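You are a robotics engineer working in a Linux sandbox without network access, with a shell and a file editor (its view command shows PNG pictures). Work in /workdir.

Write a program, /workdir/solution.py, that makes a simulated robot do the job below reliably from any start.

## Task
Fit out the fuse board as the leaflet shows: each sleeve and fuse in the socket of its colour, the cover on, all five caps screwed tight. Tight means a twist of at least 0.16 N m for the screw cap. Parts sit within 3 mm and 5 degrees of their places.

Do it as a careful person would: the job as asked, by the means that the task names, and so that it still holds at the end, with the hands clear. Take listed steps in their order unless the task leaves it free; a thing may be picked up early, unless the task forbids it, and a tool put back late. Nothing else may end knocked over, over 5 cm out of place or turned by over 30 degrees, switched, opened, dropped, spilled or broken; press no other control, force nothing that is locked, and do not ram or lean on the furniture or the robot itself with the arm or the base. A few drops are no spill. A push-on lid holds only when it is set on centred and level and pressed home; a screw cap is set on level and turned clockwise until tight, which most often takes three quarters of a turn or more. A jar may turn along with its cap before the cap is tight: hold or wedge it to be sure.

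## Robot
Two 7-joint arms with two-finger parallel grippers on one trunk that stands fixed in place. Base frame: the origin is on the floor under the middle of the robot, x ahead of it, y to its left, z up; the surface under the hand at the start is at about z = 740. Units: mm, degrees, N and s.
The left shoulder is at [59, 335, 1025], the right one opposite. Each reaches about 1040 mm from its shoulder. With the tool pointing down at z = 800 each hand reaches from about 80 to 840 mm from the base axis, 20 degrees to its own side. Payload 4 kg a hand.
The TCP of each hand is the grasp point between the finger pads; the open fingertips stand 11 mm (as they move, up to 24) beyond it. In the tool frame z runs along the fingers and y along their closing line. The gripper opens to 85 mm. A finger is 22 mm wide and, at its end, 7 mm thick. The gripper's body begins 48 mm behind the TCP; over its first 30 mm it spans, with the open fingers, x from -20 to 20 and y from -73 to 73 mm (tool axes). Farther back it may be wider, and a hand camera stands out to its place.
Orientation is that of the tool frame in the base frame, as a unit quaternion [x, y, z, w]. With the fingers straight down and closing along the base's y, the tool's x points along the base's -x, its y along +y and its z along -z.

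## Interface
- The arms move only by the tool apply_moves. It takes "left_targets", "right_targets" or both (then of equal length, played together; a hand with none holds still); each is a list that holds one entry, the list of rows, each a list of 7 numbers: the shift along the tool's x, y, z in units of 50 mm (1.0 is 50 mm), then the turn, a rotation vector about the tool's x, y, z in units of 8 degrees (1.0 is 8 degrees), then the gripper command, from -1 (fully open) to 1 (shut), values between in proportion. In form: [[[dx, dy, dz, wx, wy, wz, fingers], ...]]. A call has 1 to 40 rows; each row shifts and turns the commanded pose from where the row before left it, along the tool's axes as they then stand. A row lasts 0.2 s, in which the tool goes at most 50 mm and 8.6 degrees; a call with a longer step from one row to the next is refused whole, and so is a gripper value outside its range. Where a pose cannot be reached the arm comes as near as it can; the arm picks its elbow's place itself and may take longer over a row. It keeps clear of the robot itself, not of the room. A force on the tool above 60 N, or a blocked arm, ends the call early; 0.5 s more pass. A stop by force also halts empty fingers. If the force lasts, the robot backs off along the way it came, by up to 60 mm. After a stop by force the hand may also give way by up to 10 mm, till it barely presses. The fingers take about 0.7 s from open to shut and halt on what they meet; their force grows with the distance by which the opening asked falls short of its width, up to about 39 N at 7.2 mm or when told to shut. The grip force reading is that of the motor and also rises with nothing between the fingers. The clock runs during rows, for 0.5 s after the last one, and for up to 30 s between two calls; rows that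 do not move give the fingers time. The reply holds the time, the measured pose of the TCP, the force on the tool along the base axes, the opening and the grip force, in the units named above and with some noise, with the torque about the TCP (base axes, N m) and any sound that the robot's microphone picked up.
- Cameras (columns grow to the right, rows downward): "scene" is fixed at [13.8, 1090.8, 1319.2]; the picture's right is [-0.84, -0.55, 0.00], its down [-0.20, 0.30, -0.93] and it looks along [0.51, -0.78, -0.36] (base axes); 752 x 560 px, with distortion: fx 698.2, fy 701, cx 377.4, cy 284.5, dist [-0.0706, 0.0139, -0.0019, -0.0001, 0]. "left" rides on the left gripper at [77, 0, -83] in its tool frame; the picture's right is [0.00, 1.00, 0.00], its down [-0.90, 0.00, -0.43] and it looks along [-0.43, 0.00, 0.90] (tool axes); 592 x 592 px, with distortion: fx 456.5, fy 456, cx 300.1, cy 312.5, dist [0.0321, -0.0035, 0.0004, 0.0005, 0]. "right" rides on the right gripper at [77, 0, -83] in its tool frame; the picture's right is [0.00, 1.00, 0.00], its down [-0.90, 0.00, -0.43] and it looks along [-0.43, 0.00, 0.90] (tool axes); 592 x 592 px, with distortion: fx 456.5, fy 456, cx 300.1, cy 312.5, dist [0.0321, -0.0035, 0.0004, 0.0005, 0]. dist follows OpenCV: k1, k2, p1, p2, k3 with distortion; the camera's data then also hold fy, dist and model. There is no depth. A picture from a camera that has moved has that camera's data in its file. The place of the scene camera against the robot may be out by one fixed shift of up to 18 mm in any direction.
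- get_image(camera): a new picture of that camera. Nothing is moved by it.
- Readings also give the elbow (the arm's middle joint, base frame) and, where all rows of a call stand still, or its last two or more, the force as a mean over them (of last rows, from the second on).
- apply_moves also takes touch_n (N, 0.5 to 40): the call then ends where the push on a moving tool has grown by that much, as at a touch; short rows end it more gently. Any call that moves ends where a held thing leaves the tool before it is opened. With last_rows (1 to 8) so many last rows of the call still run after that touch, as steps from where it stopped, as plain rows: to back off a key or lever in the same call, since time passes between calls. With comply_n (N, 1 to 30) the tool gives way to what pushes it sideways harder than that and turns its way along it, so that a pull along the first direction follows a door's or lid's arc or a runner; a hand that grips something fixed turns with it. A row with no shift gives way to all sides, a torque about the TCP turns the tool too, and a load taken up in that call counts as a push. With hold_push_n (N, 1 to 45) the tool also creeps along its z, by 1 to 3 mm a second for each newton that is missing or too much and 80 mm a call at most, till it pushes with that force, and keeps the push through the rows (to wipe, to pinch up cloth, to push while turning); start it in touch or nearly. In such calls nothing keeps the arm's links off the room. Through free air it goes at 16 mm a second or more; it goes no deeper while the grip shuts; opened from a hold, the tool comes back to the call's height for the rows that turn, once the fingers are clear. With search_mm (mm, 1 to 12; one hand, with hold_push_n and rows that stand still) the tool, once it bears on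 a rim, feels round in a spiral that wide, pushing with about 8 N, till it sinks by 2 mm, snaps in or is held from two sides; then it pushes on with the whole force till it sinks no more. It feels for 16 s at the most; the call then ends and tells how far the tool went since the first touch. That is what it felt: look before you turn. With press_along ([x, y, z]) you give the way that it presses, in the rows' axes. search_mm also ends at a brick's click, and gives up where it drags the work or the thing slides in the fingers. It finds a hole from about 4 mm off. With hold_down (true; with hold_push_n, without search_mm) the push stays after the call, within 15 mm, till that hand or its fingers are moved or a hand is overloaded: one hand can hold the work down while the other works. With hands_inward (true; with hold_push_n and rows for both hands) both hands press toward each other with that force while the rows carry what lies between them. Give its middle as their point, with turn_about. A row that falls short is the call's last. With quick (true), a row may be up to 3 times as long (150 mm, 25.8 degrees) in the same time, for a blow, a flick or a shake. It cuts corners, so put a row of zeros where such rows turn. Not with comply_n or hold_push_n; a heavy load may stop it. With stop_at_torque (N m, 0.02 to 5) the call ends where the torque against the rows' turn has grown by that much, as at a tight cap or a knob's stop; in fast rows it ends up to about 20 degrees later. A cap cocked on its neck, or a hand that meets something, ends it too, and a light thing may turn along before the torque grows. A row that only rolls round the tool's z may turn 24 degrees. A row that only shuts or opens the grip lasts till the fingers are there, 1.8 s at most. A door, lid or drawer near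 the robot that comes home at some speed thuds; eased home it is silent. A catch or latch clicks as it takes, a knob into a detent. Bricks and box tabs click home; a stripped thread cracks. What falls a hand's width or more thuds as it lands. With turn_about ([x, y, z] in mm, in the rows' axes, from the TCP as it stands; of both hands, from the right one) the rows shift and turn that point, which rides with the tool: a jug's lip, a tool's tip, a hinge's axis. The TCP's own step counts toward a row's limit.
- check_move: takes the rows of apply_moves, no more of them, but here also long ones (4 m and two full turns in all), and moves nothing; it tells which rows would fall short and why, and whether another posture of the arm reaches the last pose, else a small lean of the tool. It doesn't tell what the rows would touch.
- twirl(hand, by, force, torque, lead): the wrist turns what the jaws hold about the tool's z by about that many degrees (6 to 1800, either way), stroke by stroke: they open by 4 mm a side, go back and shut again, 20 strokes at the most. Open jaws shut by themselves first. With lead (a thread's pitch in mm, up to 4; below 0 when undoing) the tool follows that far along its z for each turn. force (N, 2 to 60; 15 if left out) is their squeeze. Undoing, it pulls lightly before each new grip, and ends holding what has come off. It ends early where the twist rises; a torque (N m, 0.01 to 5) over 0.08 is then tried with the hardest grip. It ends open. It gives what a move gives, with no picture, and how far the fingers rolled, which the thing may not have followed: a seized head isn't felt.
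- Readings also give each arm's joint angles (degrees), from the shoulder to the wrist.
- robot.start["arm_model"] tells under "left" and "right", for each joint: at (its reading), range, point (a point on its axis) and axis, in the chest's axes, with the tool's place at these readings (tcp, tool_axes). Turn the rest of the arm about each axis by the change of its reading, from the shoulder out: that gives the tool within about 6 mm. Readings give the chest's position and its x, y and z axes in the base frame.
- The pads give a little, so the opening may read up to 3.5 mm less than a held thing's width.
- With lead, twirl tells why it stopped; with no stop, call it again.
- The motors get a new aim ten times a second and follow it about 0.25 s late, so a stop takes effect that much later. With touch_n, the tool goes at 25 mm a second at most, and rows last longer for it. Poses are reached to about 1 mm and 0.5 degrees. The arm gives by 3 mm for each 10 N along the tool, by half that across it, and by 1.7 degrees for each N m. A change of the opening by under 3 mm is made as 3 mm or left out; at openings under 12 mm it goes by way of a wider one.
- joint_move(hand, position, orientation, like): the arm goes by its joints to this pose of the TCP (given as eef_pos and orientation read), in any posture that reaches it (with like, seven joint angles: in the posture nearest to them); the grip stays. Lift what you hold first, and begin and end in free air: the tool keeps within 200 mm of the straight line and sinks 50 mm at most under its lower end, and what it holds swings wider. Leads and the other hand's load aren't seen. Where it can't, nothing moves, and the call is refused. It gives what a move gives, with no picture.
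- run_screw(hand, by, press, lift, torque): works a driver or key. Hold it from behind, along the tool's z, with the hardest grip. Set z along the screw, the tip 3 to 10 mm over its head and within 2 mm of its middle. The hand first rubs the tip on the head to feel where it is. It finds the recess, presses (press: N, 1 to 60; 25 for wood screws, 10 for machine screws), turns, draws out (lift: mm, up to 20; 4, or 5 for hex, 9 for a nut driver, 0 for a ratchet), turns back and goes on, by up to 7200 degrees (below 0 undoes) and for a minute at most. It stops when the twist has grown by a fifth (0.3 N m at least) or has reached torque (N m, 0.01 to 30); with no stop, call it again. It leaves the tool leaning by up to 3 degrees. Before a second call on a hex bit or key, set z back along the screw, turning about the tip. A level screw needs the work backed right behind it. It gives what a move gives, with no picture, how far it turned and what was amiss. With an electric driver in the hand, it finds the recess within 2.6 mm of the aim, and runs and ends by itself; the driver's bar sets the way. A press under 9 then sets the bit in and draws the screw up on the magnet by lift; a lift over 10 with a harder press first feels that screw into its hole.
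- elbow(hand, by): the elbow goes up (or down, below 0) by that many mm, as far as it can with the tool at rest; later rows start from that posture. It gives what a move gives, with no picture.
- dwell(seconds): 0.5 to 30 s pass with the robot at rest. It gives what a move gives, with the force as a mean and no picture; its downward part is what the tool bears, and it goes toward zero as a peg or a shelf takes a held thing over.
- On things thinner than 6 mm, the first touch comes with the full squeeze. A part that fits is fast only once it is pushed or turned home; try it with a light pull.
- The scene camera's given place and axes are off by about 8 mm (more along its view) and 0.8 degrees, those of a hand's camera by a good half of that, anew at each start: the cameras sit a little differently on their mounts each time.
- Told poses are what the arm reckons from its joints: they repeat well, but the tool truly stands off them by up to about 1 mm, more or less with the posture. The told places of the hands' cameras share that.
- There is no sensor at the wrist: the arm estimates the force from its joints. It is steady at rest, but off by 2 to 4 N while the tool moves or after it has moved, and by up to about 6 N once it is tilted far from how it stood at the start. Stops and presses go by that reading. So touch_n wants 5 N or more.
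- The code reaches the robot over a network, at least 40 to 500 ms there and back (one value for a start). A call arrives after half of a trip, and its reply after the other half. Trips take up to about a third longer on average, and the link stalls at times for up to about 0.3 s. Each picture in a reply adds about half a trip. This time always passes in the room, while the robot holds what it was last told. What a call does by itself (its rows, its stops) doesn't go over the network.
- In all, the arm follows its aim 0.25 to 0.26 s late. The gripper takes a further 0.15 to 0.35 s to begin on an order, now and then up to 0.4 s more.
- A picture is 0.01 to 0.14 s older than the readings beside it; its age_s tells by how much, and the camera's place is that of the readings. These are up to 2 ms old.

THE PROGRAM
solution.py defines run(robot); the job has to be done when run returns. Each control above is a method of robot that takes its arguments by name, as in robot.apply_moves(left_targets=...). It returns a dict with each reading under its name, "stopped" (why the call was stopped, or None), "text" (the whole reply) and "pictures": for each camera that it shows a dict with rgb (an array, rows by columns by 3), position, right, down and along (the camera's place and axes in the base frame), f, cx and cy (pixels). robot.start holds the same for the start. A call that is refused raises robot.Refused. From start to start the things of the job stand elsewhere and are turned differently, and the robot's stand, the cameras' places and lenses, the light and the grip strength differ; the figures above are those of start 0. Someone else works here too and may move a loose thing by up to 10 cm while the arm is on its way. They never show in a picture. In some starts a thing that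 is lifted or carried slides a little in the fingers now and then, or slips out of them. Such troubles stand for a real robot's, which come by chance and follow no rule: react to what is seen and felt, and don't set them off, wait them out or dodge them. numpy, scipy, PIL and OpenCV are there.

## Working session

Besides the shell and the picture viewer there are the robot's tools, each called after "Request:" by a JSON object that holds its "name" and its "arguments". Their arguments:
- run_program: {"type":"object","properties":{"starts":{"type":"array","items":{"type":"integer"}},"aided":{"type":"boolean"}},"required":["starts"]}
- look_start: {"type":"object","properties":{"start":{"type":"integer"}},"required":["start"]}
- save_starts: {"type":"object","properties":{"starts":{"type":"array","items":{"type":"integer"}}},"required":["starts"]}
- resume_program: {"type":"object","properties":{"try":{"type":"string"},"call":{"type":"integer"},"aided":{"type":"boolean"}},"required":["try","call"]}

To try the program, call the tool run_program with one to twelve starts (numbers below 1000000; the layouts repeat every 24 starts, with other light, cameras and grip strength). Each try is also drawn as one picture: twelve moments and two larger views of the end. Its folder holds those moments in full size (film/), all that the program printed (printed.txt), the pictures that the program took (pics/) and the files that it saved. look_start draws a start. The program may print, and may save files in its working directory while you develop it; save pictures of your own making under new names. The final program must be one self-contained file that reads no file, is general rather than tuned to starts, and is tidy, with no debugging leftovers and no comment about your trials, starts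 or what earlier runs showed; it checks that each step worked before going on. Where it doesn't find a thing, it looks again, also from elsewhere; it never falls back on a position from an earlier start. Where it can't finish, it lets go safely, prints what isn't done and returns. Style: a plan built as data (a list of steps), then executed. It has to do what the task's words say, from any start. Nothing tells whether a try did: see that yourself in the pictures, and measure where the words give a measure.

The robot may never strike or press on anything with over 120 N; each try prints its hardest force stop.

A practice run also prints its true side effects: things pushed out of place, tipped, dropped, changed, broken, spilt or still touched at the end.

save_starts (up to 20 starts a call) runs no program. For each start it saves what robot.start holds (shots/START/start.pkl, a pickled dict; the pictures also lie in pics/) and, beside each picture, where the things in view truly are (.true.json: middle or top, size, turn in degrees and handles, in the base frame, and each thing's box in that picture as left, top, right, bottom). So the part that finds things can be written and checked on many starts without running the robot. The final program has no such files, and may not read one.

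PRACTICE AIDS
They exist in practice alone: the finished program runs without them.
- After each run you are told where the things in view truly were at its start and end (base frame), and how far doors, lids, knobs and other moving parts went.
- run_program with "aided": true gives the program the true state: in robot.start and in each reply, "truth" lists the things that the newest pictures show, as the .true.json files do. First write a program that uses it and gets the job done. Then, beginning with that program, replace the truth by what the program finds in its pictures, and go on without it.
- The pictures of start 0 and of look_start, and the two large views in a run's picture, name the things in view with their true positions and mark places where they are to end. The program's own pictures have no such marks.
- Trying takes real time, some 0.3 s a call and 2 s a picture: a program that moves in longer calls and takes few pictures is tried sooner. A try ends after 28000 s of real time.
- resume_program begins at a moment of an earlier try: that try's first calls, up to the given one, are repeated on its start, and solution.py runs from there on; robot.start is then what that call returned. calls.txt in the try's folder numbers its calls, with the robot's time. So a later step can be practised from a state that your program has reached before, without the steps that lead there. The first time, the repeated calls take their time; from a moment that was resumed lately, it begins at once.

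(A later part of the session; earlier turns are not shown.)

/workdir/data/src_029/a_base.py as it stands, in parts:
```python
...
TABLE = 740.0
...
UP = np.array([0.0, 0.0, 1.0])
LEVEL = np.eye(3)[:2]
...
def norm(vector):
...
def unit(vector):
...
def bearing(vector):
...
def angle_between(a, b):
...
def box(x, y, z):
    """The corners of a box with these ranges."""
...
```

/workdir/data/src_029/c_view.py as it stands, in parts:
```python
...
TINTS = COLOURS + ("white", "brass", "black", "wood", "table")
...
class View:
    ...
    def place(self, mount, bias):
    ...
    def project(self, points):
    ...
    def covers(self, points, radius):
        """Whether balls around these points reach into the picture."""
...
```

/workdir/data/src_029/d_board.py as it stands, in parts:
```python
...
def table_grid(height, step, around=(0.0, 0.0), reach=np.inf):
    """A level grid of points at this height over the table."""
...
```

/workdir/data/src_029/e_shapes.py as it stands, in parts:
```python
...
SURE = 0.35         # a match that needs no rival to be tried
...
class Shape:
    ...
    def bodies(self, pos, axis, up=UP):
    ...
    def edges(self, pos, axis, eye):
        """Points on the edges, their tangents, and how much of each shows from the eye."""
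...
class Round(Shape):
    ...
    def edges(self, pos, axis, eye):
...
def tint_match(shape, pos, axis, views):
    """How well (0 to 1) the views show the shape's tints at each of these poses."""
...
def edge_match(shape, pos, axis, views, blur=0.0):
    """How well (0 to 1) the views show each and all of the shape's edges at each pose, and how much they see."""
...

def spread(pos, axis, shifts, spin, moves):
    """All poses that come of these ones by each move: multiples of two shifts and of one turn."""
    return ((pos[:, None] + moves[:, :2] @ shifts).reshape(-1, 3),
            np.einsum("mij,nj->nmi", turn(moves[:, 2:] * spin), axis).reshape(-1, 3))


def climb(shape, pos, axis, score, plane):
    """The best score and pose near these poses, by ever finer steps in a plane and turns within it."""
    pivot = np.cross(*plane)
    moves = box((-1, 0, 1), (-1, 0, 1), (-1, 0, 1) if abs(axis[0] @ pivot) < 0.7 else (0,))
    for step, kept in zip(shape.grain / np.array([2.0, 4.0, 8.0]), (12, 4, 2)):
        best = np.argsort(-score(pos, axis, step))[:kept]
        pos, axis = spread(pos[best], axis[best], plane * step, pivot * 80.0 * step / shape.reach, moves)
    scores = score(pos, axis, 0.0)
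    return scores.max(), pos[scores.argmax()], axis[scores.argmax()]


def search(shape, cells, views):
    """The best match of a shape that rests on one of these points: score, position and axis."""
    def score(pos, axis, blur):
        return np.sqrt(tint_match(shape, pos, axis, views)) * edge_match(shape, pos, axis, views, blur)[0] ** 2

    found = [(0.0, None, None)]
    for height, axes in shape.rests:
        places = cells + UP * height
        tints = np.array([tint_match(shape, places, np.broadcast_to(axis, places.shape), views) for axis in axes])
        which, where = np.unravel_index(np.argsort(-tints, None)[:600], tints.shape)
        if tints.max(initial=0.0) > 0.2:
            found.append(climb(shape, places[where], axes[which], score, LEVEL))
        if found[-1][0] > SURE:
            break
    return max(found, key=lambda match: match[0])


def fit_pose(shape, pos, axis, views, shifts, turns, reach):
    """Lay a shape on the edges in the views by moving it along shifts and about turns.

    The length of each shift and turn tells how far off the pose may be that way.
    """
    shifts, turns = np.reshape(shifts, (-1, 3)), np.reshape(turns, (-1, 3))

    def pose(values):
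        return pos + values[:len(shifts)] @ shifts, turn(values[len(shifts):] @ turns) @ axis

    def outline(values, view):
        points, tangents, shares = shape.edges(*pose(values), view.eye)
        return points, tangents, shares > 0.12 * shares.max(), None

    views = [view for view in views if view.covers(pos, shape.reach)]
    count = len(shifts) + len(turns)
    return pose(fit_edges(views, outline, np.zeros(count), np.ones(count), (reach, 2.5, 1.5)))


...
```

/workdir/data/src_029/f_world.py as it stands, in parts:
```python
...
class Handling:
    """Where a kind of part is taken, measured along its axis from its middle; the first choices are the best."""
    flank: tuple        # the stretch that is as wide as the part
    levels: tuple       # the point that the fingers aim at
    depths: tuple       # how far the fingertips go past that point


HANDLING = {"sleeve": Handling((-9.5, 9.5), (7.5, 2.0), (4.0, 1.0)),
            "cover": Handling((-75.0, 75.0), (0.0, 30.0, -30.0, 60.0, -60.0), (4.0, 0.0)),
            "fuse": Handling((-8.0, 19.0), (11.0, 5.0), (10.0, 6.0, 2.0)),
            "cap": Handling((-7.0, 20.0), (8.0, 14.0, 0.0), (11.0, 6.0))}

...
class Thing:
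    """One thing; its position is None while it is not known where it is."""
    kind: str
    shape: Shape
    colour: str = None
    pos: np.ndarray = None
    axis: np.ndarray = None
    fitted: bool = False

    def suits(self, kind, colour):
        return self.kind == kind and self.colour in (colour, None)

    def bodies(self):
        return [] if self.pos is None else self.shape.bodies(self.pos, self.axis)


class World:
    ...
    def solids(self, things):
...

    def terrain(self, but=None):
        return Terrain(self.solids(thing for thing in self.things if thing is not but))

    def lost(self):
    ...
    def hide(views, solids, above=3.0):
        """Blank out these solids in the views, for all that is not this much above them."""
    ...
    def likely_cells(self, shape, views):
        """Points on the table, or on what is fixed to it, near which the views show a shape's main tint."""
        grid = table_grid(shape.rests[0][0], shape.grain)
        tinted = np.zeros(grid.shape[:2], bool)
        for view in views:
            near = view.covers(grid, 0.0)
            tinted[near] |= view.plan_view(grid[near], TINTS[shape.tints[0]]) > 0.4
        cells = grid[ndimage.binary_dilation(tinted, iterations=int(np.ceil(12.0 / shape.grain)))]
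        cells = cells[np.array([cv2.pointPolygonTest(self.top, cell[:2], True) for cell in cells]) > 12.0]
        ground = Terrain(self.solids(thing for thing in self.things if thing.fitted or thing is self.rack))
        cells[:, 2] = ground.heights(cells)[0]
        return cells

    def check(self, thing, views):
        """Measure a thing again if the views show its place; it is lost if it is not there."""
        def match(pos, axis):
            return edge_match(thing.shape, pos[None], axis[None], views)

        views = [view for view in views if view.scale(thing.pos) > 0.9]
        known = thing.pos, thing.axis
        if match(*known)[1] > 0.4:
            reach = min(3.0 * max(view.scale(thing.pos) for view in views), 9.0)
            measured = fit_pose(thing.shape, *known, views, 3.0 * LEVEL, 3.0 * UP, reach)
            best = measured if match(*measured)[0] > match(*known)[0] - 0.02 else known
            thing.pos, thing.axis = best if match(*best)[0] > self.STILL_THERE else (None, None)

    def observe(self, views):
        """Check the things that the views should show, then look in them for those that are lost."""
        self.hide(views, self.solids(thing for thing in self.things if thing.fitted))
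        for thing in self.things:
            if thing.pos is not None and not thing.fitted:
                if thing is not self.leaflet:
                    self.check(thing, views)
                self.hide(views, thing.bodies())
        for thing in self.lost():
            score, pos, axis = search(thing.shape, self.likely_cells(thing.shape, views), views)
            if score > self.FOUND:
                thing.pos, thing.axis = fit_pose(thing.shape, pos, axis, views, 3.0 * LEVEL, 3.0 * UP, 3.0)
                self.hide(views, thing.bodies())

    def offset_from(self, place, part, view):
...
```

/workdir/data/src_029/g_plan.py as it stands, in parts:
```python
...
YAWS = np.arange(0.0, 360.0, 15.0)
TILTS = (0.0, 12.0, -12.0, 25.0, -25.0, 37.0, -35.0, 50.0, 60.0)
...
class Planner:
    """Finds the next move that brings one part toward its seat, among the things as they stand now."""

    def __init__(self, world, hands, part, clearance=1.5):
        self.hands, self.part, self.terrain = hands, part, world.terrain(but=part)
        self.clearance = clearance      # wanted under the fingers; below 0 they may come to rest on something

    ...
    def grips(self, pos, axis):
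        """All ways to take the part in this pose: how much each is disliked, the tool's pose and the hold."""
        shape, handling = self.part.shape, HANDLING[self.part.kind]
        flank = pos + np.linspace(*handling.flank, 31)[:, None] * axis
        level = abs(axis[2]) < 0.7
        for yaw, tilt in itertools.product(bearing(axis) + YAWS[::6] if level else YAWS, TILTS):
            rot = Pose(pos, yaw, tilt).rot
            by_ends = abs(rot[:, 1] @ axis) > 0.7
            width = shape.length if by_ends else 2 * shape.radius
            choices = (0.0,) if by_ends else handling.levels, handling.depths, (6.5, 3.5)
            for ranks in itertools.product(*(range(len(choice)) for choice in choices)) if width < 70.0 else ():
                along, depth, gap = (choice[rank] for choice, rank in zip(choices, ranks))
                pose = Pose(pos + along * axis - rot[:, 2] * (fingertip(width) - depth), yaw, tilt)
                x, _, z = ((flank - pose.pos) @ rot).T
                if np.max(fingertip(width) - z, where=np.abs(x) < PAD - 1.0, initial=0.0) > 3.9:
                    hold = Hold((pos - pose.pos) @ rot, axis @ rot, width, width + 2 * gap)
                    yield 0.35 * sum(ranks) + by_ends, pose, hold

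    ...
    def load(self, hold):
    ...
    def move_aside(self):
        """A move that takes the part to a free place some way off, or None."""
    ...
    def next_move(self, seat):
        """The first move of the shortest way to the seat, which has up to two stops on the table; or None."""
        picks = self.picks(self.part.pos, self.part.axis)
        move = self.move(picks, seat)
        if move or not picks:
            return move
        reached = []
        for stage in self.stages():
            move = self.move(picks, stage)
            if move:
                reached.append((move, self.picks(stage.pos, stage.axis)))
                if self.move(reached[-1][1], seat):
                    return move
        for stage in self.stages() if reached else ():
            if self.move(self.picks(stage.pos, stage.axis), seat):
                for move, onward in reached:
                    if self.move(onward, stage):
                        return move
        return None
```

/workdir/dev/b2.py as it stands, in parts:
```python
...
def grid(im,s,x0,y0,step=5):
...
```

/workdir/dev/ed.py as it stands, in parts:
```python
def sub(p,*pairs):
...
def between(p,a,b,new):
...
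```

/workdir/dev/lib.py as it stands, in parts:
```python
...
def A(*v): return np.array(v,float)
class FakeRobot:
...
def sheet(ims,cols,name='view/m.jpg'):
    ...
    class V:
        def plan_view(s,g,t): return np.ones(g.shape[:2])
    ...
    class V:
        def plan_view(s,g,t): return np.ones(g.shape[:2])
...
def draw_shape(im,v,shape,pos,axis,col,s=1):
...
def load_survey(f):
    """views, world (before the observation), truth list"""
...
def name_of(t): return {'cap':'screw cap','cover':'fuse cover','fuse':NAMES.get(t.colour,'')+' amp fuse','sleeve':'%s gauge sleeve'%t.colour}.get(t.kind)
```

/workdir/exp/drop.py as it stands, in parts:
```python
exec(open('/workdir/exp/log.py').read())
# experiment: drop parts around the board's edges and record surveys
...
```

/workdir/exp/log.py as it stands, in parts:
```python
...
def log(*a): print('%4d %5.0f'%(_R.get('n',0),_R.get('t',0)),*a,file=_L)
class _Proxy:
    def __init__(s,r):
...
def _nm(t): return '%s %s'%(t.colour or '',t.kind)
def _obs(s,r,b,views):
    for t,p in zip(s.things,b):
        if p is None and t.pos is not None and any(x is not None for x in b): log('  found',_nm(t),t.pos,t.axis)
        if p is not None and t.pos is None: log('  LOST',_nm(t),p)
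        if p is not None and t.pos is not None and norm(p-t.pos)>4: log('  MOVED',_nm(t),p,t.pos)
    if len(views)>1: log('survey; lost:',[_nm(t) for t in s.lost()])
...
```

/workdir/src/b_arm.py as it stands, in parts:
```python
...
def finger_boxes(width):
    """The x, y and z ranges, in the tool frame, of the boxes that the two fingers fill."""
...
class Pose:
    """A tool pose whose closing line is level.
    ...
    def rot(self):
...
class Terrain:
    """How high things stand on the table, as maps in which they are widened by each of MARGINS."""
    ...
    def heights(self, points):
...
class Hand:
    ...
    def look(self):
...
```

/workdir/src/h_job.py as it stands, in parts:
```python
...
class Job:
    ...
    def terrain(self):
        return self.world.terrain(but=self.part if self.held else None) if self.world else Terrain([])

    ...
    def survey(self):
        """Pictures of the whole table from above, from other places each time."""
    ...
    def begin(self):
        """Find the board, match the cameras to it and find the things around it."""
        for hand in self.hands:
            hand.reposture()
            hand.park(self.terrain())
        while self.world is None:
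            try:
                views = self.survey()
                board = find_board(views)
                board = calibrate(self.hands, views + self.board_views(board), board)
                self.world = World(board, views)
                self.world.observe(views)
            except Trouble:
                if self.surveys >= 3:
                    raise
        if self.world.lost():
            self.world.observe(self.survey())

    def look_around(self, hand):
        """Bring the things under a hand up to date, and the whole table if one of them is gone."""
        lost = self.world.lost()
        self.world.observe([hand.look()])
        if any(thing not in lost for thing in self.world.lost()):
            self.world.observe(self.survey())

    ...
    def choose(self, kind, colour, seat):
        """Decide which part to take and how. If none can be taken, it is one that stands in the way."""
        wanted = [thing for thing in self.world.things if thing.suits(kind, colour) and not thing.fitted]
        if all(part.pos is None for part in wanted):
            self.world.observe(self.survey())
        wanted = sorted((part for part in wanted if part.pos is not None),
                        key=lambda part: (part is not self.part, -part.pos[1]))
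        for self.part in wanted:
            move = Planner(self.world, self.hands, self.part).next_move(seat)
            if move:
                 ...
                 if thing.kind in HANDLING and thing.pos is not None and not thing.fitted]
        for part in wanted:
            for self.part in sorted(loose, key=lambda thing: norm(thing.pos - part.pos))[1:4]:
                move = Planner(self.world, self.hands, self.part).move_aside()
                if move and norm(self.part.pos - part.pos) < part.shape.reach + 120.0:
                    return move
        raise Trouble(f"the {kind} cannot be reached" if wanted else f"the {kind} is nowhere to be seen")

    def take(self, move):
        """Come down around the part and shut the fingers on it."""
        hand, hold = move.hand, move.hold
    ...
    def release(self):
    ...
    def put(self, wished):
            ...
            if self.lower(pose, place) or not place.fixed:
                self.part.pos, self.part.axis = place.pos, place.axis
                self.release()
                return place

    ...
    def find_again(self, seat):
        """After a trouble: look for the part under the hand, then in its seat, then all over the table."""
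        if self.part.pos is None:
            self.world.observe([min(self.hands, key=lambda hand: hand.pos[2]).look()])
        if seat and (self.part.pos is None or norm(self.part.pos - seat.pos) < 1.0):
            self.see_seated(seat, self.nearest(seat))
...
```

View /workdir/view/m.jpg

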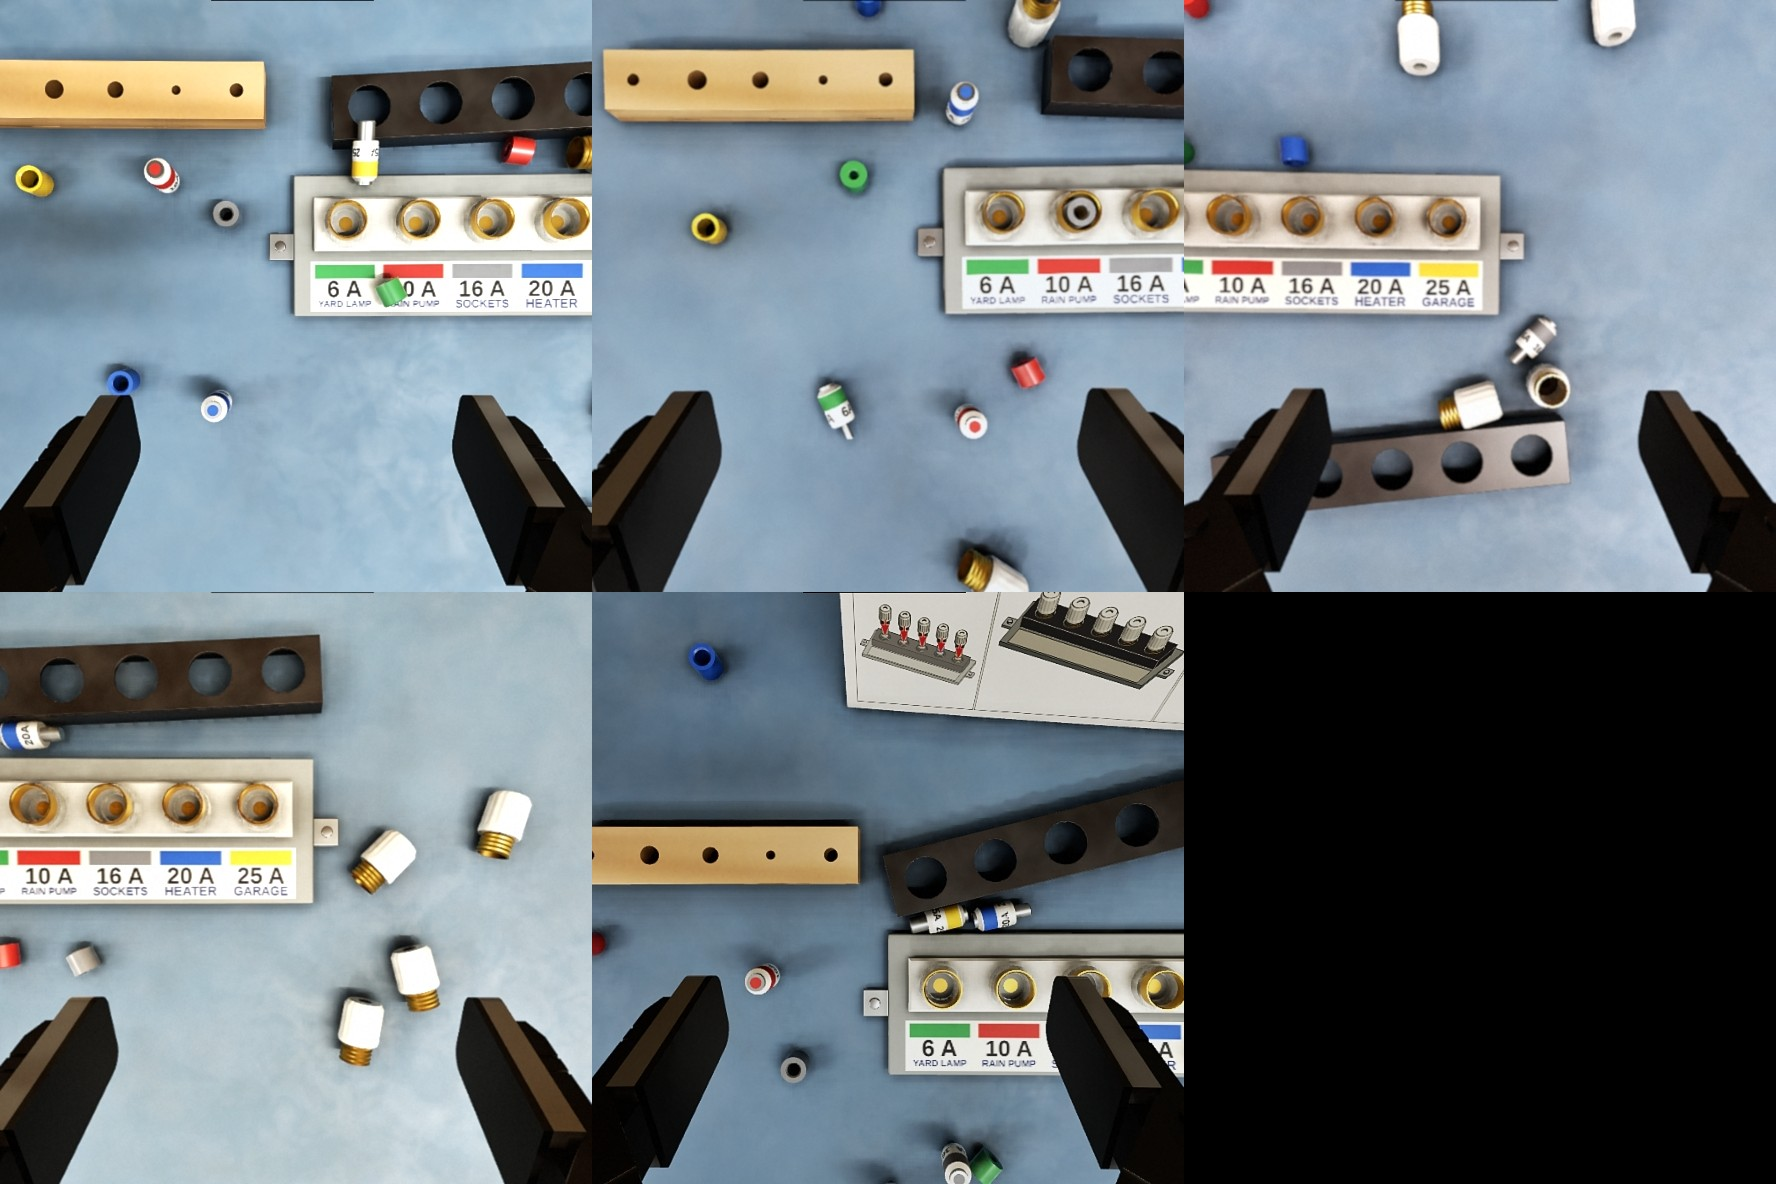

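```bash
cd /workdir; export OMP_NUM_THREADS=1 OPENBLAS_NUM_THREADS=1; cp -r src data/src_031
python - <<'E'
exec(open('/workdir/dev/ed.py').read())
sub('src/e_shapes.py',('''def search(shape, cells, views):
    """The best match of a shape that rests on one of these points: score, position and axis."""
    def score(pos, axis, blur):
        return np.sqrt(tint_match(shape, pos, axis, views)) * edge_match(shape, pos, axis, views, blur)[0] ** 2

''','''def search(shape, cells, views):
    """The best match of a shape that rests on one of these points: score, position and axis."""
'''),
('found.append(climb(shape, places[where], axes[which], score, LEVEL))','found.append(climb(shape, places[where], axes[which], views))'),
('''def fit_pose(shape''','''def search_askew(shape, cells, views):
    """The same for a shape that leans on something, at any slant and any height over these points."""
    random, count = np.random.default_rng(0), 12000
    pos = random.choice(cells, count) + UP * random.uniform(5.0, 45.0, (count, 1))
    axis = unit(random.normal(size=(count, 3)) * [1.0, 1.0, min(20.0 / shape.reach, 1.0)])
    best = np.argsort(-tint_match(shape, pos, axis, views))[:1000]
    pos, axis = pos[best], axis[best]
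    for step in shape.grain * np.geomspace(0.7, 0.06, 14):
        best = np.argsort(-match(shape, pos, axis, views, step))[:30].repeat(16)
        jitter = step * random.normal(size=(2, len(best), 3)) * (np.arange(len(best)) % 16 > 0)[:, None]
        pos, axis = pos[best] + jitter[0], unit(axis[best] + 1.5 * jitter[1] / shape.reach)
    scores = match(shape, pos, axis, views)
    return scores.max(), pos[scores.argmax()], axis[scores.argmax()]


def fit_pose(shape'''))
between('src/e_shapes.py','def climb(','def search(shape','''def climb(shape, pos, axis, views):
    """The best score and pose near these poses, by ever finer level steps and turns."""
    moves = box((-1, 0, 1), (-1, 0, 1), (-1, 0, 1) if abs(axis[0, 2]) < 0.7 else (0,))
    for step, kept in zip(shape.grain / np.array([2.0, 4.0, 8.0]), (12, 4, 2)):
        best = np.argsort(-match(shape, pos, axis, views, step))[:kept]
        pos, axis = spread(pos[best], axis[best], LEVEL * step, UP * 80.0 * step / shape.reach, moves)
    scores = match(shape, pos, axis, views)
    return scores.max(), pos[scores.argmax()], axis[scores.argmax()]


''')
sub('src/e_shapes.py',('def spread(pos','''def match(shape, pos, axis, views, blur=0.0):
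    """The score, by tints and edges together, of each of these poses."""
    return np.sqrt(tint_match(shape, pos, axis, views)) * edge_match(shape, pos, axis, views, blur)[0] ** 2


def spread(pos'''))
between('src/f_world.py','        grid = table_grid(shape.rests[0][0], shape.grain)','    def check(','''        grid = table_grid(0.0, shape.grain)
        ground = Terrain(self.solids(thing for thing in self.things if thing.fitted or thing is self.rack))
        grid[..., 2] = ground.heights(grid.reshape(-1, 3))[0].reshape(grid.shape[:2])
        tinted = np.zeros(grid.shape[:2], bool)
        for view in views:
            near = view.covers(grid, 0.0)
            tinted[near] |= view.plan_view(grid[near] + UP * shape.rests[0][0], TINTS[shape.tints[0]]) > 0.4
        cells = grid[ndimage.binary_dilation(tinted, iterations=int(np.ceil(12.0 / shape.grain)))]
        return cells[np.array([cv2.pointPolygonTest(self.top, cell[:2], True) for cell in cells]) > 12.0]

''')
E
cat dev/ed.py; sed -n '/^def climb/,/^def fit_pose/p' src/e_shapes.py | head -20
cat > dev/k0.py <<'E'
# build survey dumps from a run's pics (030_start97)
exec(open('/workdir/dev/lib.py').read())
import json
def make(run,state,pics,lost,truth,out):
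    d=pickle.load(open(f'{run}/{state}','rb')); V=[]
    M=np.array([[0,1,0],[-.9026,0,-.4305],[-.4305,0,.9026]]).T
    for f in sorted(glob.glob(run+'/pics/*.json')):
        n=int(f.split('/')[-1][:3])
        if not pics[0]<=n<=pics[1]: continue
        j=json.load(open(f)); side='left' if 'left' in f.split('/')[-1] else 'right'; h=d['hands'][side=='right']
        l,_,r=np.linalg.svd(np.array([j['right'],j['down'],j['along']]).T); R=l@r; rot=R@M.T; pos=A(*j['position'])-rot@h['camera_at']
        V.append(dict(told_pos=A(*j['position']),told_rot=R,focal=A(j['f'],j['fy']),centre=A(j['cx'],j['cy']),lens=j['dist'],size=np.array([592,592]),fingers=[pos+box(*x)@rot.T for x in finger_boxes(85.)],
            png=cv2.imencode('.png',cv2.imread(f[:-4]+'png')[...,::-1])[1],mount=h['mount'],bias=h['bias'],gains=h['gains'],side=side,truth=truth))
    th=d['things']
    for k in range(len(th)):
        if k in lost: th[k]=(None,None,False)
    print(len(V),[k for k,t in enumerate(th) if t[0] is None]); pickle.dump(dict(views=V,top=d['top'],board=d['board'],things=th),open(out,'wb'))
make('runs/030_start97','state0167.pkl',(176,201),[2],[dict(name='fuse cover',centre=[672,58,758],tilt=8)],'runs/030_start97/survey0167.pkl')
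make('runs/030_start97','state0251.pkl',(266,292),[2],[dict(name='screw cap',centre=[509,-20,764],tilt=0),dict(name='fuse cover',centre=[672,58,758],tilt=8)],'runs/030_start97/survey0251.pkl')
E
python dev/k0.py
cat > dev/k2.py <<'E'
exec(open('/workdir/dev/lib.py').read())
ims=[]
for f in sys.argv[1:]:
    views,W,T=load_survey(f); print(f)
    W.hide(views,W.solids(t for t in W.things if t.fitted))
    for t in W.things:
        if t.pos is not None and not t.fitted:
            if t is not W.leaflet: W.check(t,views)
            W.hide(views,t.bodies())
    for t in W.lost():
        t0=time.time(); cells=W.likely_cells(t.shape,views); a=search(t.shape,cells,views); t1=time.time()
        b=search_askew(t.shape,cells,views) if len(cells) else (0,None,None); t2=time.time()
        def err(p):
            c=[u for u in T if u['name']==name_of(t)]
            if p is None or not c: return ''
            u=min(c,key=lambda u:norm(A(*u['centre'])-p)); return 'err %s tilt %s'%(np.round(p-u['centre'],1),u['tilt'])
        print(' %s %s cells %d level %.2f %s | askew %.2f tilt %.0f %s  (%.0f %.0f s)'%(t.colour or '',t.kind,len(cells),a[0],err(a[1]),b[0],0 if b[1] is None else angle_between(b[2],UP),err(b[1]),t1-t0,t2-t1))
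        best=b if b[0]>a[0]+0.04 else a
        if best[0]>W.FOUND: t.pos,t.axis=best[1:]; 
        if best is b or best[0]<W.FOUND and b[1] is not None:
            for v in sorted(views,key=lambda v:norm((v.eye-b[1])[:2]))[:2]:
                im=cv2.resize(v.raw,None,fx=3,fy=3,interpolation=cv2.INTER_CUBIC); draw_shape(im,v,t.shape,b[1],b[2],(255,0,255),3)
                im=cv2.copyMakeBorder(im,600,600,600,600,0); x,y=(np.clip(v.project(b[1]),0,591)*3).astype(int)+600; r=150 if t.kind!='cover' else 550
                ims.append(cv2.resize(im[y-r:y+r,x-r:x+r],(300,300),interpolation=cv2.INTER_AREA))
        W.hide(views,t.bodies())
if ims: sheet(ims,6)
E
python dev/k2.py runs/030_start97/survey*.pkl runs/031_start1/survey*.pkl runs/031_start5/survey*.pkl
```

```text
def sub(p,*pairs):
    p='/workdir/'+p; t=open(p).read()
    for a,b in pairs:
        assert t.count(a)==1,(p,a,t.count(a)); t=t.replace(a,b)
    open(p,'w').write(t)
def between(p,a,b,new):
    p='/workdir/'+p; t=open(p).read(); i=t.index(a); j=t.index(b,i) if b else len(t); open(p,'w').write(t[:i]+new+t[j:])
def climb(shape, pos, axis, views):
    """The best score and pose near these poses, by ever finer level steps and turns."""
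    moves = box((-1, 0, 1), (-1, 0, 1), (-1, 0, 1) if abs(axis[0, 2]) < 0.7 else (0,))
    for step, kept in zip(shape.grain / np.array([2.0, 4.0, 8.0]), (12, 4, 2)):
        best = np.argsort(-match(shape, pos, axis, views, step))[:kept]
        pos, axis = spread(pos[best], axis[best], LEVEL * step, UP * 80.0 * step / shape.reach, moves)
    scores = match(shape, pos, axis, views)
    return scores.max(), pos[scores.argmax()], axis[scores.argmax()]


def search(shape, cells, views):
    """The best match of a shape that rests on one of these points: score, position and axis."""
    found = [(0.0, None, None)]
    for height, axes in shape.rests:
        places = cells + UP * height
        tints = np.array([tint_match(shape, places, np.broadcast_to(axis, places.shape), views) for axis in axes])
        which, where = np.unravel_index(np.argsort(-tints, None)[:600], tints.shape)
        if tints.max(initial=0.0) > 0.2:
            found.append(climb(shape, places[where], axes[which], views))
        if found[-1][0] > SURE:
12 [2]
12 [2, 3]
runs/030_start97/survey0167.pkl
  cover cells 1583 level 0.32 err [ 0.5  0.2 -6. ] tilt 8 | askew 0.46 tilt 91 err [ 0.5  1.6 -1.8] tilt 8  (2 1 s)
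runs/030_start97/survey0251.pkl
  cover cells 1965 level 0.28 err [-1.   1.8 -6. ] tilt 8 | askew 0.41 tilt 91 err [ 1.2  1.8 -0.6] tilt 8  (3 2 s)
  cap cells 1908 level 0.23 err [-1.5  2.5 -7. ] tilt 0 | askew 0.50 tilt 112 err [-1.   1.1 -1.3] tilt 0  (1 1 s)
runs/031_start1/survey0152.pkl
  cover cells 1841 level 0.55 err [0.2 0.5 0. ] tilt 0 | askew 0.57 tilt 90 err [ 0.4  0.1 -0.3] tilt 0  (2 1 s)
  cap cells 1987 level 0.50 err [0.4 0.9 0. ] tilt 90 | askew 0.59 tilt 77 err [-0.   0.7  1.4] tilt 79  (1 1 s)
  cap cells 1900 level 0.50 err [0.4 0.9 0. ] tilt 90 | askew 0.44 tilt 89 err [ 0.4 -3.7  9.2] tilt 90  (1 1 s)
  cap cells 1816 level 0.45 err [0.5 0.6 0. ] tilt 90 | askew 0.50 tilt 91 err [ 1.   0.9 -0.2] tilt 90  (1 1 s)
  cap cells 1724 level 0.23 err [-65.1 118.1  33.9] tilt 90 | askew 0.40 tilt 172 err [-59.9 108.7  20.5] tilt 90  (1 1 s)
 green fuse cells 789 level 0.35 err [-0.6  1.2 -0.5] tilt 90 | askew 0.40 tilt 92 err [-1.2  0.9 -1. ] tilt 90  (1 1 s)
 yellow fuse cells 3683 level 0.20 err [  2.1  -1.8 -15.5] tilt 110 | askew 0.51 tilt 106 err [0.5 0.7 1.2] tilt 110  (2 1 s)
 green sleeve cells 481 level 0.42 err [0.6 0.2 1. ] tilt 90 | askew 0.44 tilt 87 err [ 0.9  0.9 -0.9] tilt 90  (0 1 s)
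 red sleeve cells 838 level 0.46 err [ 0.2 -0.1 -0.2] tilt 90 | askew 0.43 tilt 98 err [-0.5  2.   9.1] tilt 90  (0 1 s)
runs/031_start5/survey0146.pkl
  cap cells 1717 level 0.55 err [0.6 0.9 0. ] tilt 90 | askew 0.59 tilt 92 err [-0.1  1.2  1.2] tilt 90  (1 1 s)
  cap cells 1630 level 0.59 err [0.6 0.8 0. ] tilt 90 | askew 0.61 tilt 90 err [ 0.3 -0.1  0.9] tilt 90  (1 1 s)
  cap cells 1534 level 0.19 err [ 38.6 264.2  24.5] tilt 90 | askew 0.44 tilt 167 err [ 46.3 354.6  23.6] tilt 90  (1 1 s)
 blue fuse cells 947 level 0.37 err [ 1.2  0.2 -0.5] tilt 90 | askew 0.44 tilt 90 err [ 0.6  0.3 -2.1] tilt 90  (1 1 s)
 yellow fuse cells 3686 level 0.35 err [-0.1 -0.4 -3.5] tilt 102 | askew 0.45 tilt 100 err [ 0.4 -0.2  0. ] tilt 102  (1 1 s)
 grey sleeve cells 8539 level 0.15 err [104.9  48.1  11. ] tilt 90 | askew 0.24 tilt 98 err [ 90.7 -60.3  45. ] tilt 90  (2 1 s)
```

View /workdir/view/m.jpg

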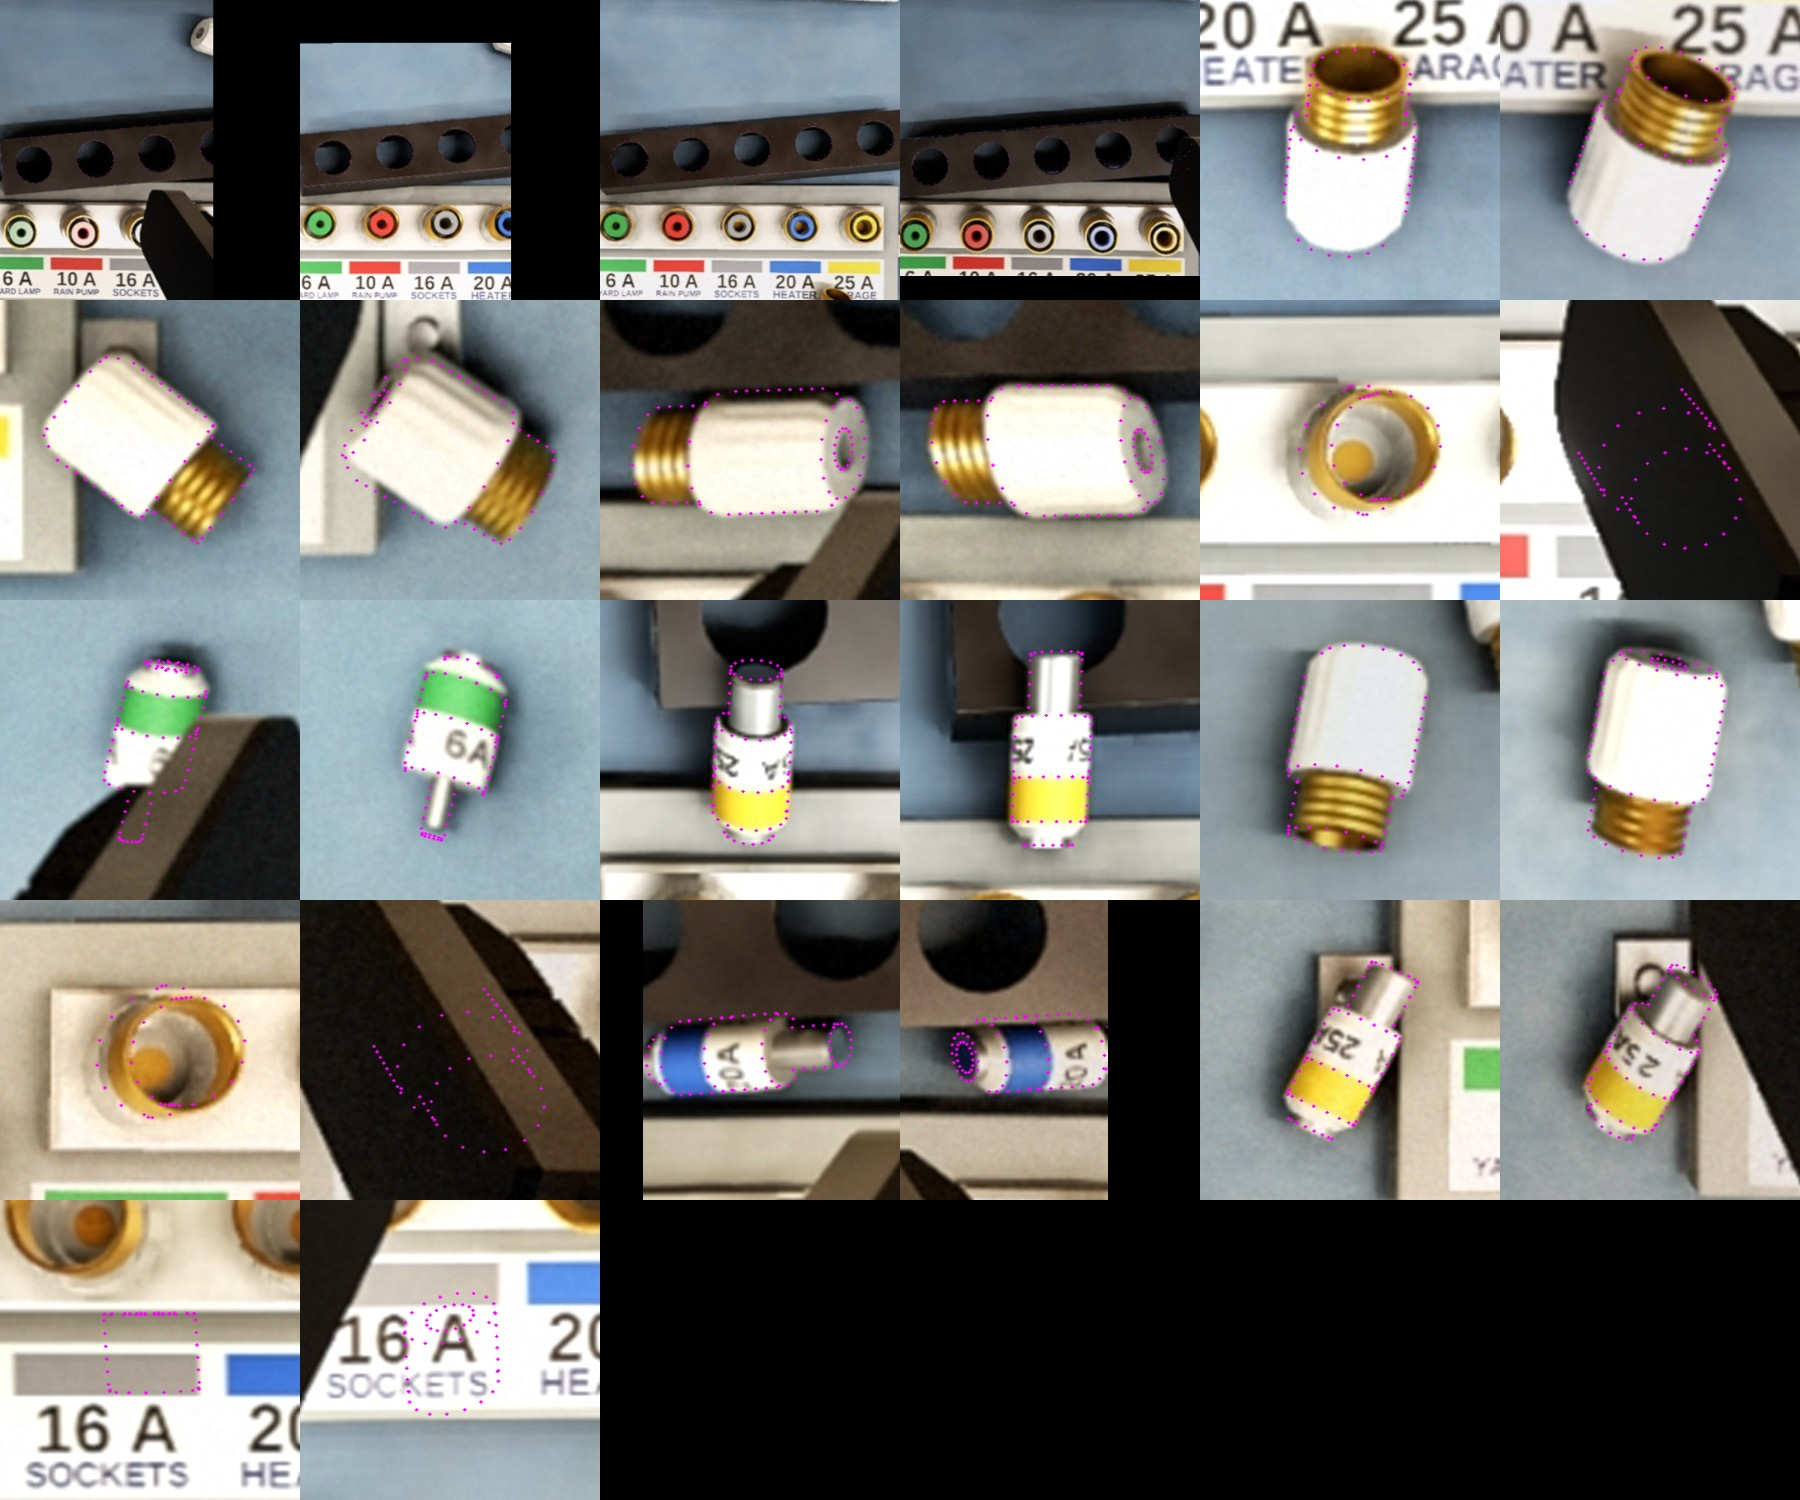

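```bash
cd /workdir; export OMP_NUM_THREADS=1 OPENBLAS_NUM_THREADS=1
python - <<'E'
exec(open('/workdir/dev/ed.py').read())
between('src/e_shapes.py','def search_askew(','def fit_pose(','''def search_askew(shape, cells, views, terrain):
    """The same for a shape that leans on something in the terrain, at any slant and height over these points."""
    def possible(pos, axis):
        core = (pos + np.linspace(-0.4, 0.4, 5)[:, None, None] * shape.length * axis).reshape(-1, 3)
        return (core[:, 2] > terrain.heights(core)[0]).reshape(5, -1).all(0)

    random, count = np.random.default_rng(0), 12000
    pos = random.choice(cells, count) + UP * random.uniform(5.0, 45.0, (count, 1))
    axis = unit(random.normal(size=(count, 3)) * [1.0, 1.0, min(20.0 / shape.reach, 1.0)])
    best = np.argsort(-tint_match(shape, pos, axis, views) * possible(pos, axis))[:1000]
    pos, axis = pos[best], axis[best]
    for step in shape.grain * np.geomspace(0.7, 0.06, 14):
        best = np.argsort(-match(shape, pos, axis, views, step) * possible(pos, axis))[:30].repeat(16)
        jitter = step * random.normal(size=(2, len(best), 3)) * (np.arange(len(best)) % 16 > 0)[:, None]
        pos, axis = pos[best] + jitter[0], unit(axis[best] + 1.5 * jitter[1] / shape.reach)
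    scores = match(shape, pos, axis, views) * possible(pos, axis)
    pos, axis = pos[scores.argmax()], axis[scores.argmax()]
    leans = terrain.heights(shape.edges(pos, axis, pos + 200.0 * UP)[0])[1].max() > TABLE
    return scores.max() * leans, pos, axis


''')
sub('src/f_world.py',
('''    depths: tuple       # how far the fingertips go past that point
''','''    depths: tuple       # how far the fingertips go past that point
    bite: float = 3.9   # how far they have to be past the flank's middle line
'''),
('(4.0, 0.0)),','(4.0, 0.0, -4.0), -4.1),'),('(11.0, 6.0))}','(11.0, 6.0, 4.0))}'),
('''    fitted: bool = False
''','''    fitted: bool = False
    askew: bool = False     # it leans on something, so its pose is known only roughly
'''),
('''            if thing.pos is not None and not thing.fitted:
                if thing is not self.leaflet:''','''            if thing.pos is not None and not thing.fitted:
                if thing is not self.leaflet and not thing.askew:'''),
('''    def observe(self, views):
        """Check the things that the views should show, then look in them for those that are lost."""
''','''    def find(self, thing, views, fallen):
        """Look for a lost thing on the table, on what is fixed to it and, if it may have fallen, askew."""
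        shape, cells = thing.shape, self.likely_cells(thing.shape, views)
        found = search(shape, cells[cells[:, 2] == TABLE], views)
        if found[0] < SURE:
            found = max(found, search(shape, cells[cells[:, 2] > TABLE], views), key=lambda match: match[0])
        score, pos, axis = found
        thing.askew = False
        if score > self.FOUND:
            thing.pos, thing.axis = fit_pose(shape, pos, axis, views, 3.0 * LEVEL, 3.0 * UP, 3.0)
        if fallen and thing.kind in HANDLING and len(cells):
            better, pos, axis = search_askew(shape, cells, views, self.terrain(but=thing))
            same = thing.pos is not None and norm(pos - thing.pos) < 2.5 and norm(np.cross(axis, thing.axis)) < 0.1
            if better > max(score, self.FOUND) + 0.06 and not same:
                thing.pos, thing.axis, thing.askew = pos, axis, True

    def observe(self, views, fallen=False):
        """Check the things that the views should show, then look in them for those that are lost."""
'''),
('''            score, pos, axis = search(thing.shape, self.likely_cells(thing.shape, views), views)
            if score > self.FOUND:
                thing.pos, thing.axis = fit_pose(thing.shape, pos, axis, views, 3.0 * LEVEL, 3.0 * UP, 3.0)
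                self.hide(views, thing.bodies())
''','''            self.find(thing, views, fallen)
            self.hide(views, thing.bodies())
'''),
('''    def terrain(self, but=None):
        return Terrain(self.solids(thing for thing in self.things if thing is not but))''','''    def terrain(self, *without):
        return Terrain(self.solids(thing for thing in self.things if thing not in without))'''),
('self.terrain(but=thing)','self.terrain(thing)'))
sub('src/g_plan.py',
('''    def __init__(self, world, hands, part, clearance=1.5):
        self.hands, self.part, self.terrain = hands, part, world.terrain(but=part)
''','''    def __init__(self, world, hands, part, clearance=1.5, ignoring=None):
        self.hands, self.part, self.terrain = hands, part, world.terrain(part, ignoring)
'''),
('''        level = abs(axis[2]) < 0.7
        for yaw, tilt in itertools.product(bearing(axis) + YAWS[::6] if level else YAWS, TILTS):
            rot = Pose(pos, yaw, tilt).rot
            by_ends = abs(rot[:, 1] @ axis) > 0.7
            width = shape.length if by_ends else 2 * shape.radius
''','''        for yaw, tilt in itertools.product(bearing(axis) + YAWS, TILTS):
            rot = Pose(pos, yaw, tilt).rot
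            by_flanks, by_ends = abs(rot[:, 1] @ axis) < 0.2, abs(rot[:, 1] @ axis) > 0.975
            width = shape.length if by_ends else 2 * shape.radius
            if width > 70.0 or not (by_flanks or by_ends):
                continue
'''),
(' for choice in choices)) if width < 70.0 else ():',' for choice in choices)):'),
('initial=0.0) > 3.9:','initial=-np.inf) > handling.bite:'),
('''        """The first move of the shortest way to the seat, which has up to two stops on the table; or None."""
''','''        """The first move of the shortest way to the seat, which has up to two stops on the table; or None."""
        if self.part.askew:
            return self.move_aside()
'''))
sub('src/h_job.py',
("self.world.terrain(but=self.part if self.held else None)","self.world.terrain(self.part if self.held else None)"),
('''        if self.world.lost():
            self.world.observe(self.survey())

''','''        if self.world.lost():
            self.world.observe(self.survey())

    def search_table(self):
        self.world.observe(self.survey(), fallen=True)

'''),
('''        if any(thing not in lost for thing in self.world.lost()):
            self.world.observe(self.survey())''','''        if any(thing not in lost for thing in self.world.lost()):
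            self.search_table()'''),
('''        if all(part.pos is None for part in wanted):
            self.world.observe(self.survey())''','''        if all(part.pos is None for part in wanted):
            self.search_table()'''),
('''        for part in wanted:
            for self.part in sorted(loose, key=lambda thing: norm(thing.pos - part.pos))[1:4]:
                move = Planner(self.world, self.hands, self.part).move_aside()
                if move and norm(self.part.pos - part.pos) < part.shape.reach + 120.0:
                    return move
''','''        for part in wanted:
            for self.part in sorted(loose, key=lambda thing: norm(thing.pos - part.pos))[1:5]:
                if Planner(self.world, self.hands, part, ignoring=self.part).next_move(seat):
                    move = Planner(self.world, self.hands, self.part).move_aside()
                    if move:
                        return move
        for self.part in wanted:
            self.part.pos = None
'''),
("self.part.pos, self.part.axis = place.pos, place.axis\n                self.release()","self.part.pos, self.part.axis, self.part.askew = place.pos, place.axis, False\n                self.release()"),
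('''        """After a trouble: look for the part under the hand, then in its seat, then all over the table."""
        if self.part.pos is None:
            self.world.observe([min(self.hands, key=lambda hand: hand.pos[2]).look()])
''','''        """After a trouble: look for the part in its seat, then all over the table."""
        if self.part.askew:
            self.part.pos, self.part.askew = None, False
'''),
('''        if self.part.pos is None:
            self.world.observe(self.survey())''','''        if self.part.pos is None:
            self.search_table()'''))
sub('exp/log.py',("log('  found',_nm(t),t.pos,t.axis)","log('  found',_nm(t),t.pos,t.axis,'ASKEW' if t.askew else '')"))
E
grep -n "but=" src/*.py dev/*.py exp/*.py | cut -c1-150; cat dev/d1.py; cat dev/p1.py
```

```text
exec(open('/workdir/dev/lib.py').read())
NAMES={'green':'six','red':'ten','grey':'sixteen','blue':'twenty','yellow':'twenty-five'}
def truth_of(name,tr):
    if name=='cap': n='screw cap'
    elif name=='cover': n='fuse cover'
    elif name.endswith('fuse'): n=NAMES[name.split()[0]]+' amp fuse'
    elif name.endswith('sleeve'): n=name.split()[0]+' gauge sleeve'
    else: return []
    return [A(*t['centre']) for t in tr if t['name']==n]
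def draw(v,things):
    im=cv2.resize(v.raw,None,fx=1,fy=1).copy()
    for t in things:
        if t.pos is not None:
            P,_,sh=t.shape.edges(t.pos,t.axis,v.eye); dots(im,v,P[sh>0.3*sh.max()])
    return im
if __name__=='__main__':
  for s in map(int,sys.argv[1:]):
    hands,views,b,tr=world_of(s); views=views[:12]; W=World(b,views); W.hide(views,b.solids()); t0=time.process_time()
    for t in W.things:
        t1=time.process_time()
        cells=W.likely_cells(t.shape,views); t2=time.process_time()
        sc,p,a=search(t.shape,cells,views); t3=time.process_time()
        if p is None: print(t.name,'none'); continue
        p2,a2=fit_pose(t.shape,p,a,views,np.diag([3,3,1.]),[UP*5],3)
        t.pos,t.axis=p2,a2
        e=edge_match(t.shape,p2[None],a2[None],views); ti=tint_match(t.shape,p2[None],a2[None],views)
        W.hide(views,t.bodies())
        T=truth_of(t.name,tr); d=min((p2-x for x in T),key=norm) if T else None
        print(s,'%-14s'%t.name,'%.2f e%.2f n%.1f t%.2f'%(sc,e[0][0],e[1][0],ti[0]),p2,a2,d,len(cells),'%.1f %.1f %.1f'%(t2-t1,t3-t2,time.process_time()-t3))
    o=[]
    for t in (W.cover,W.caps[0],W.fuses['grey'],W.fuses['yellow'],W.sleeves['grey'],W.sleeves['yellow'],W.sleeves['blue'],W.sleeves['red']):
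        sc,p,a=search(t.shape,W.likely_cells(t.shape,views),views); o.append('%.2f'%sc+(str(p-b.at([0,0,0]))+str(a) if sc>0.22 else ''))
    print('FP',s,*o)
    if len(sys.argv)==2: sheet([draw(views[i],W.things) for i in (1,2,3,8,9,4)],3)
exec(open('/workdir/dev/lib.py').read())
def seats(W):
    b=W.board; L=[(W.sleeves[c],Place(b.socket(c,26.5),UP,7.6)) for c in COLOURS]+[(W.cover,Place(b.at([0,0,22.2]),heading(b.yaw+90),2,True,True))]
    return L+[(W.fuses[c],Place(b.socket(c,46),UP)) for c in COLOURS]+[(W.caps[i],Place(b.socket(c,61),UP)) for i,c in enumerate(COLOURS)]
def simulate(W,hands,tag):
    o=[]; t0=time.process_time()
    for part,seat in seats(W):
        if part.pos is None: o.append('LOST'); continue
        d=''
        for k in range(4):
            P=Planner(W,hands,part); m=P.next_move(seat)
            if m is None: d+=' FAIL(%s %s %s picks %d)'%(part.kind,part.pos,part.axis,len(P.picks(part.pos,part.axis))); break
            d+='%s%.0f%s'%(m.hand.side[0],m.pick.tilt,'x' if abs(m.hold.axis[1])>.7 else '')+('' if m.place is seat else '>'); part.pos,part.axis=m.place.pos,m.place.axis
            if m.place is seat: break
        part.pos,part.axis,part.fitted=seat.pos-UP*9*(part.kind=='cap'),seat.axis,True; o.append(d)
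    print(tag,'%.0fs'%(time.process_time()-t0),' '.join(o[:5]),'|',o[5],'|',' '.join(o[6:11]),'|',' '.join(o[11:]),flush=True)
if __name__=='__main__':
  for s in map(int,sys.argv[1:]): W,hands=found_world(s); simulate(W,hands,s)
```

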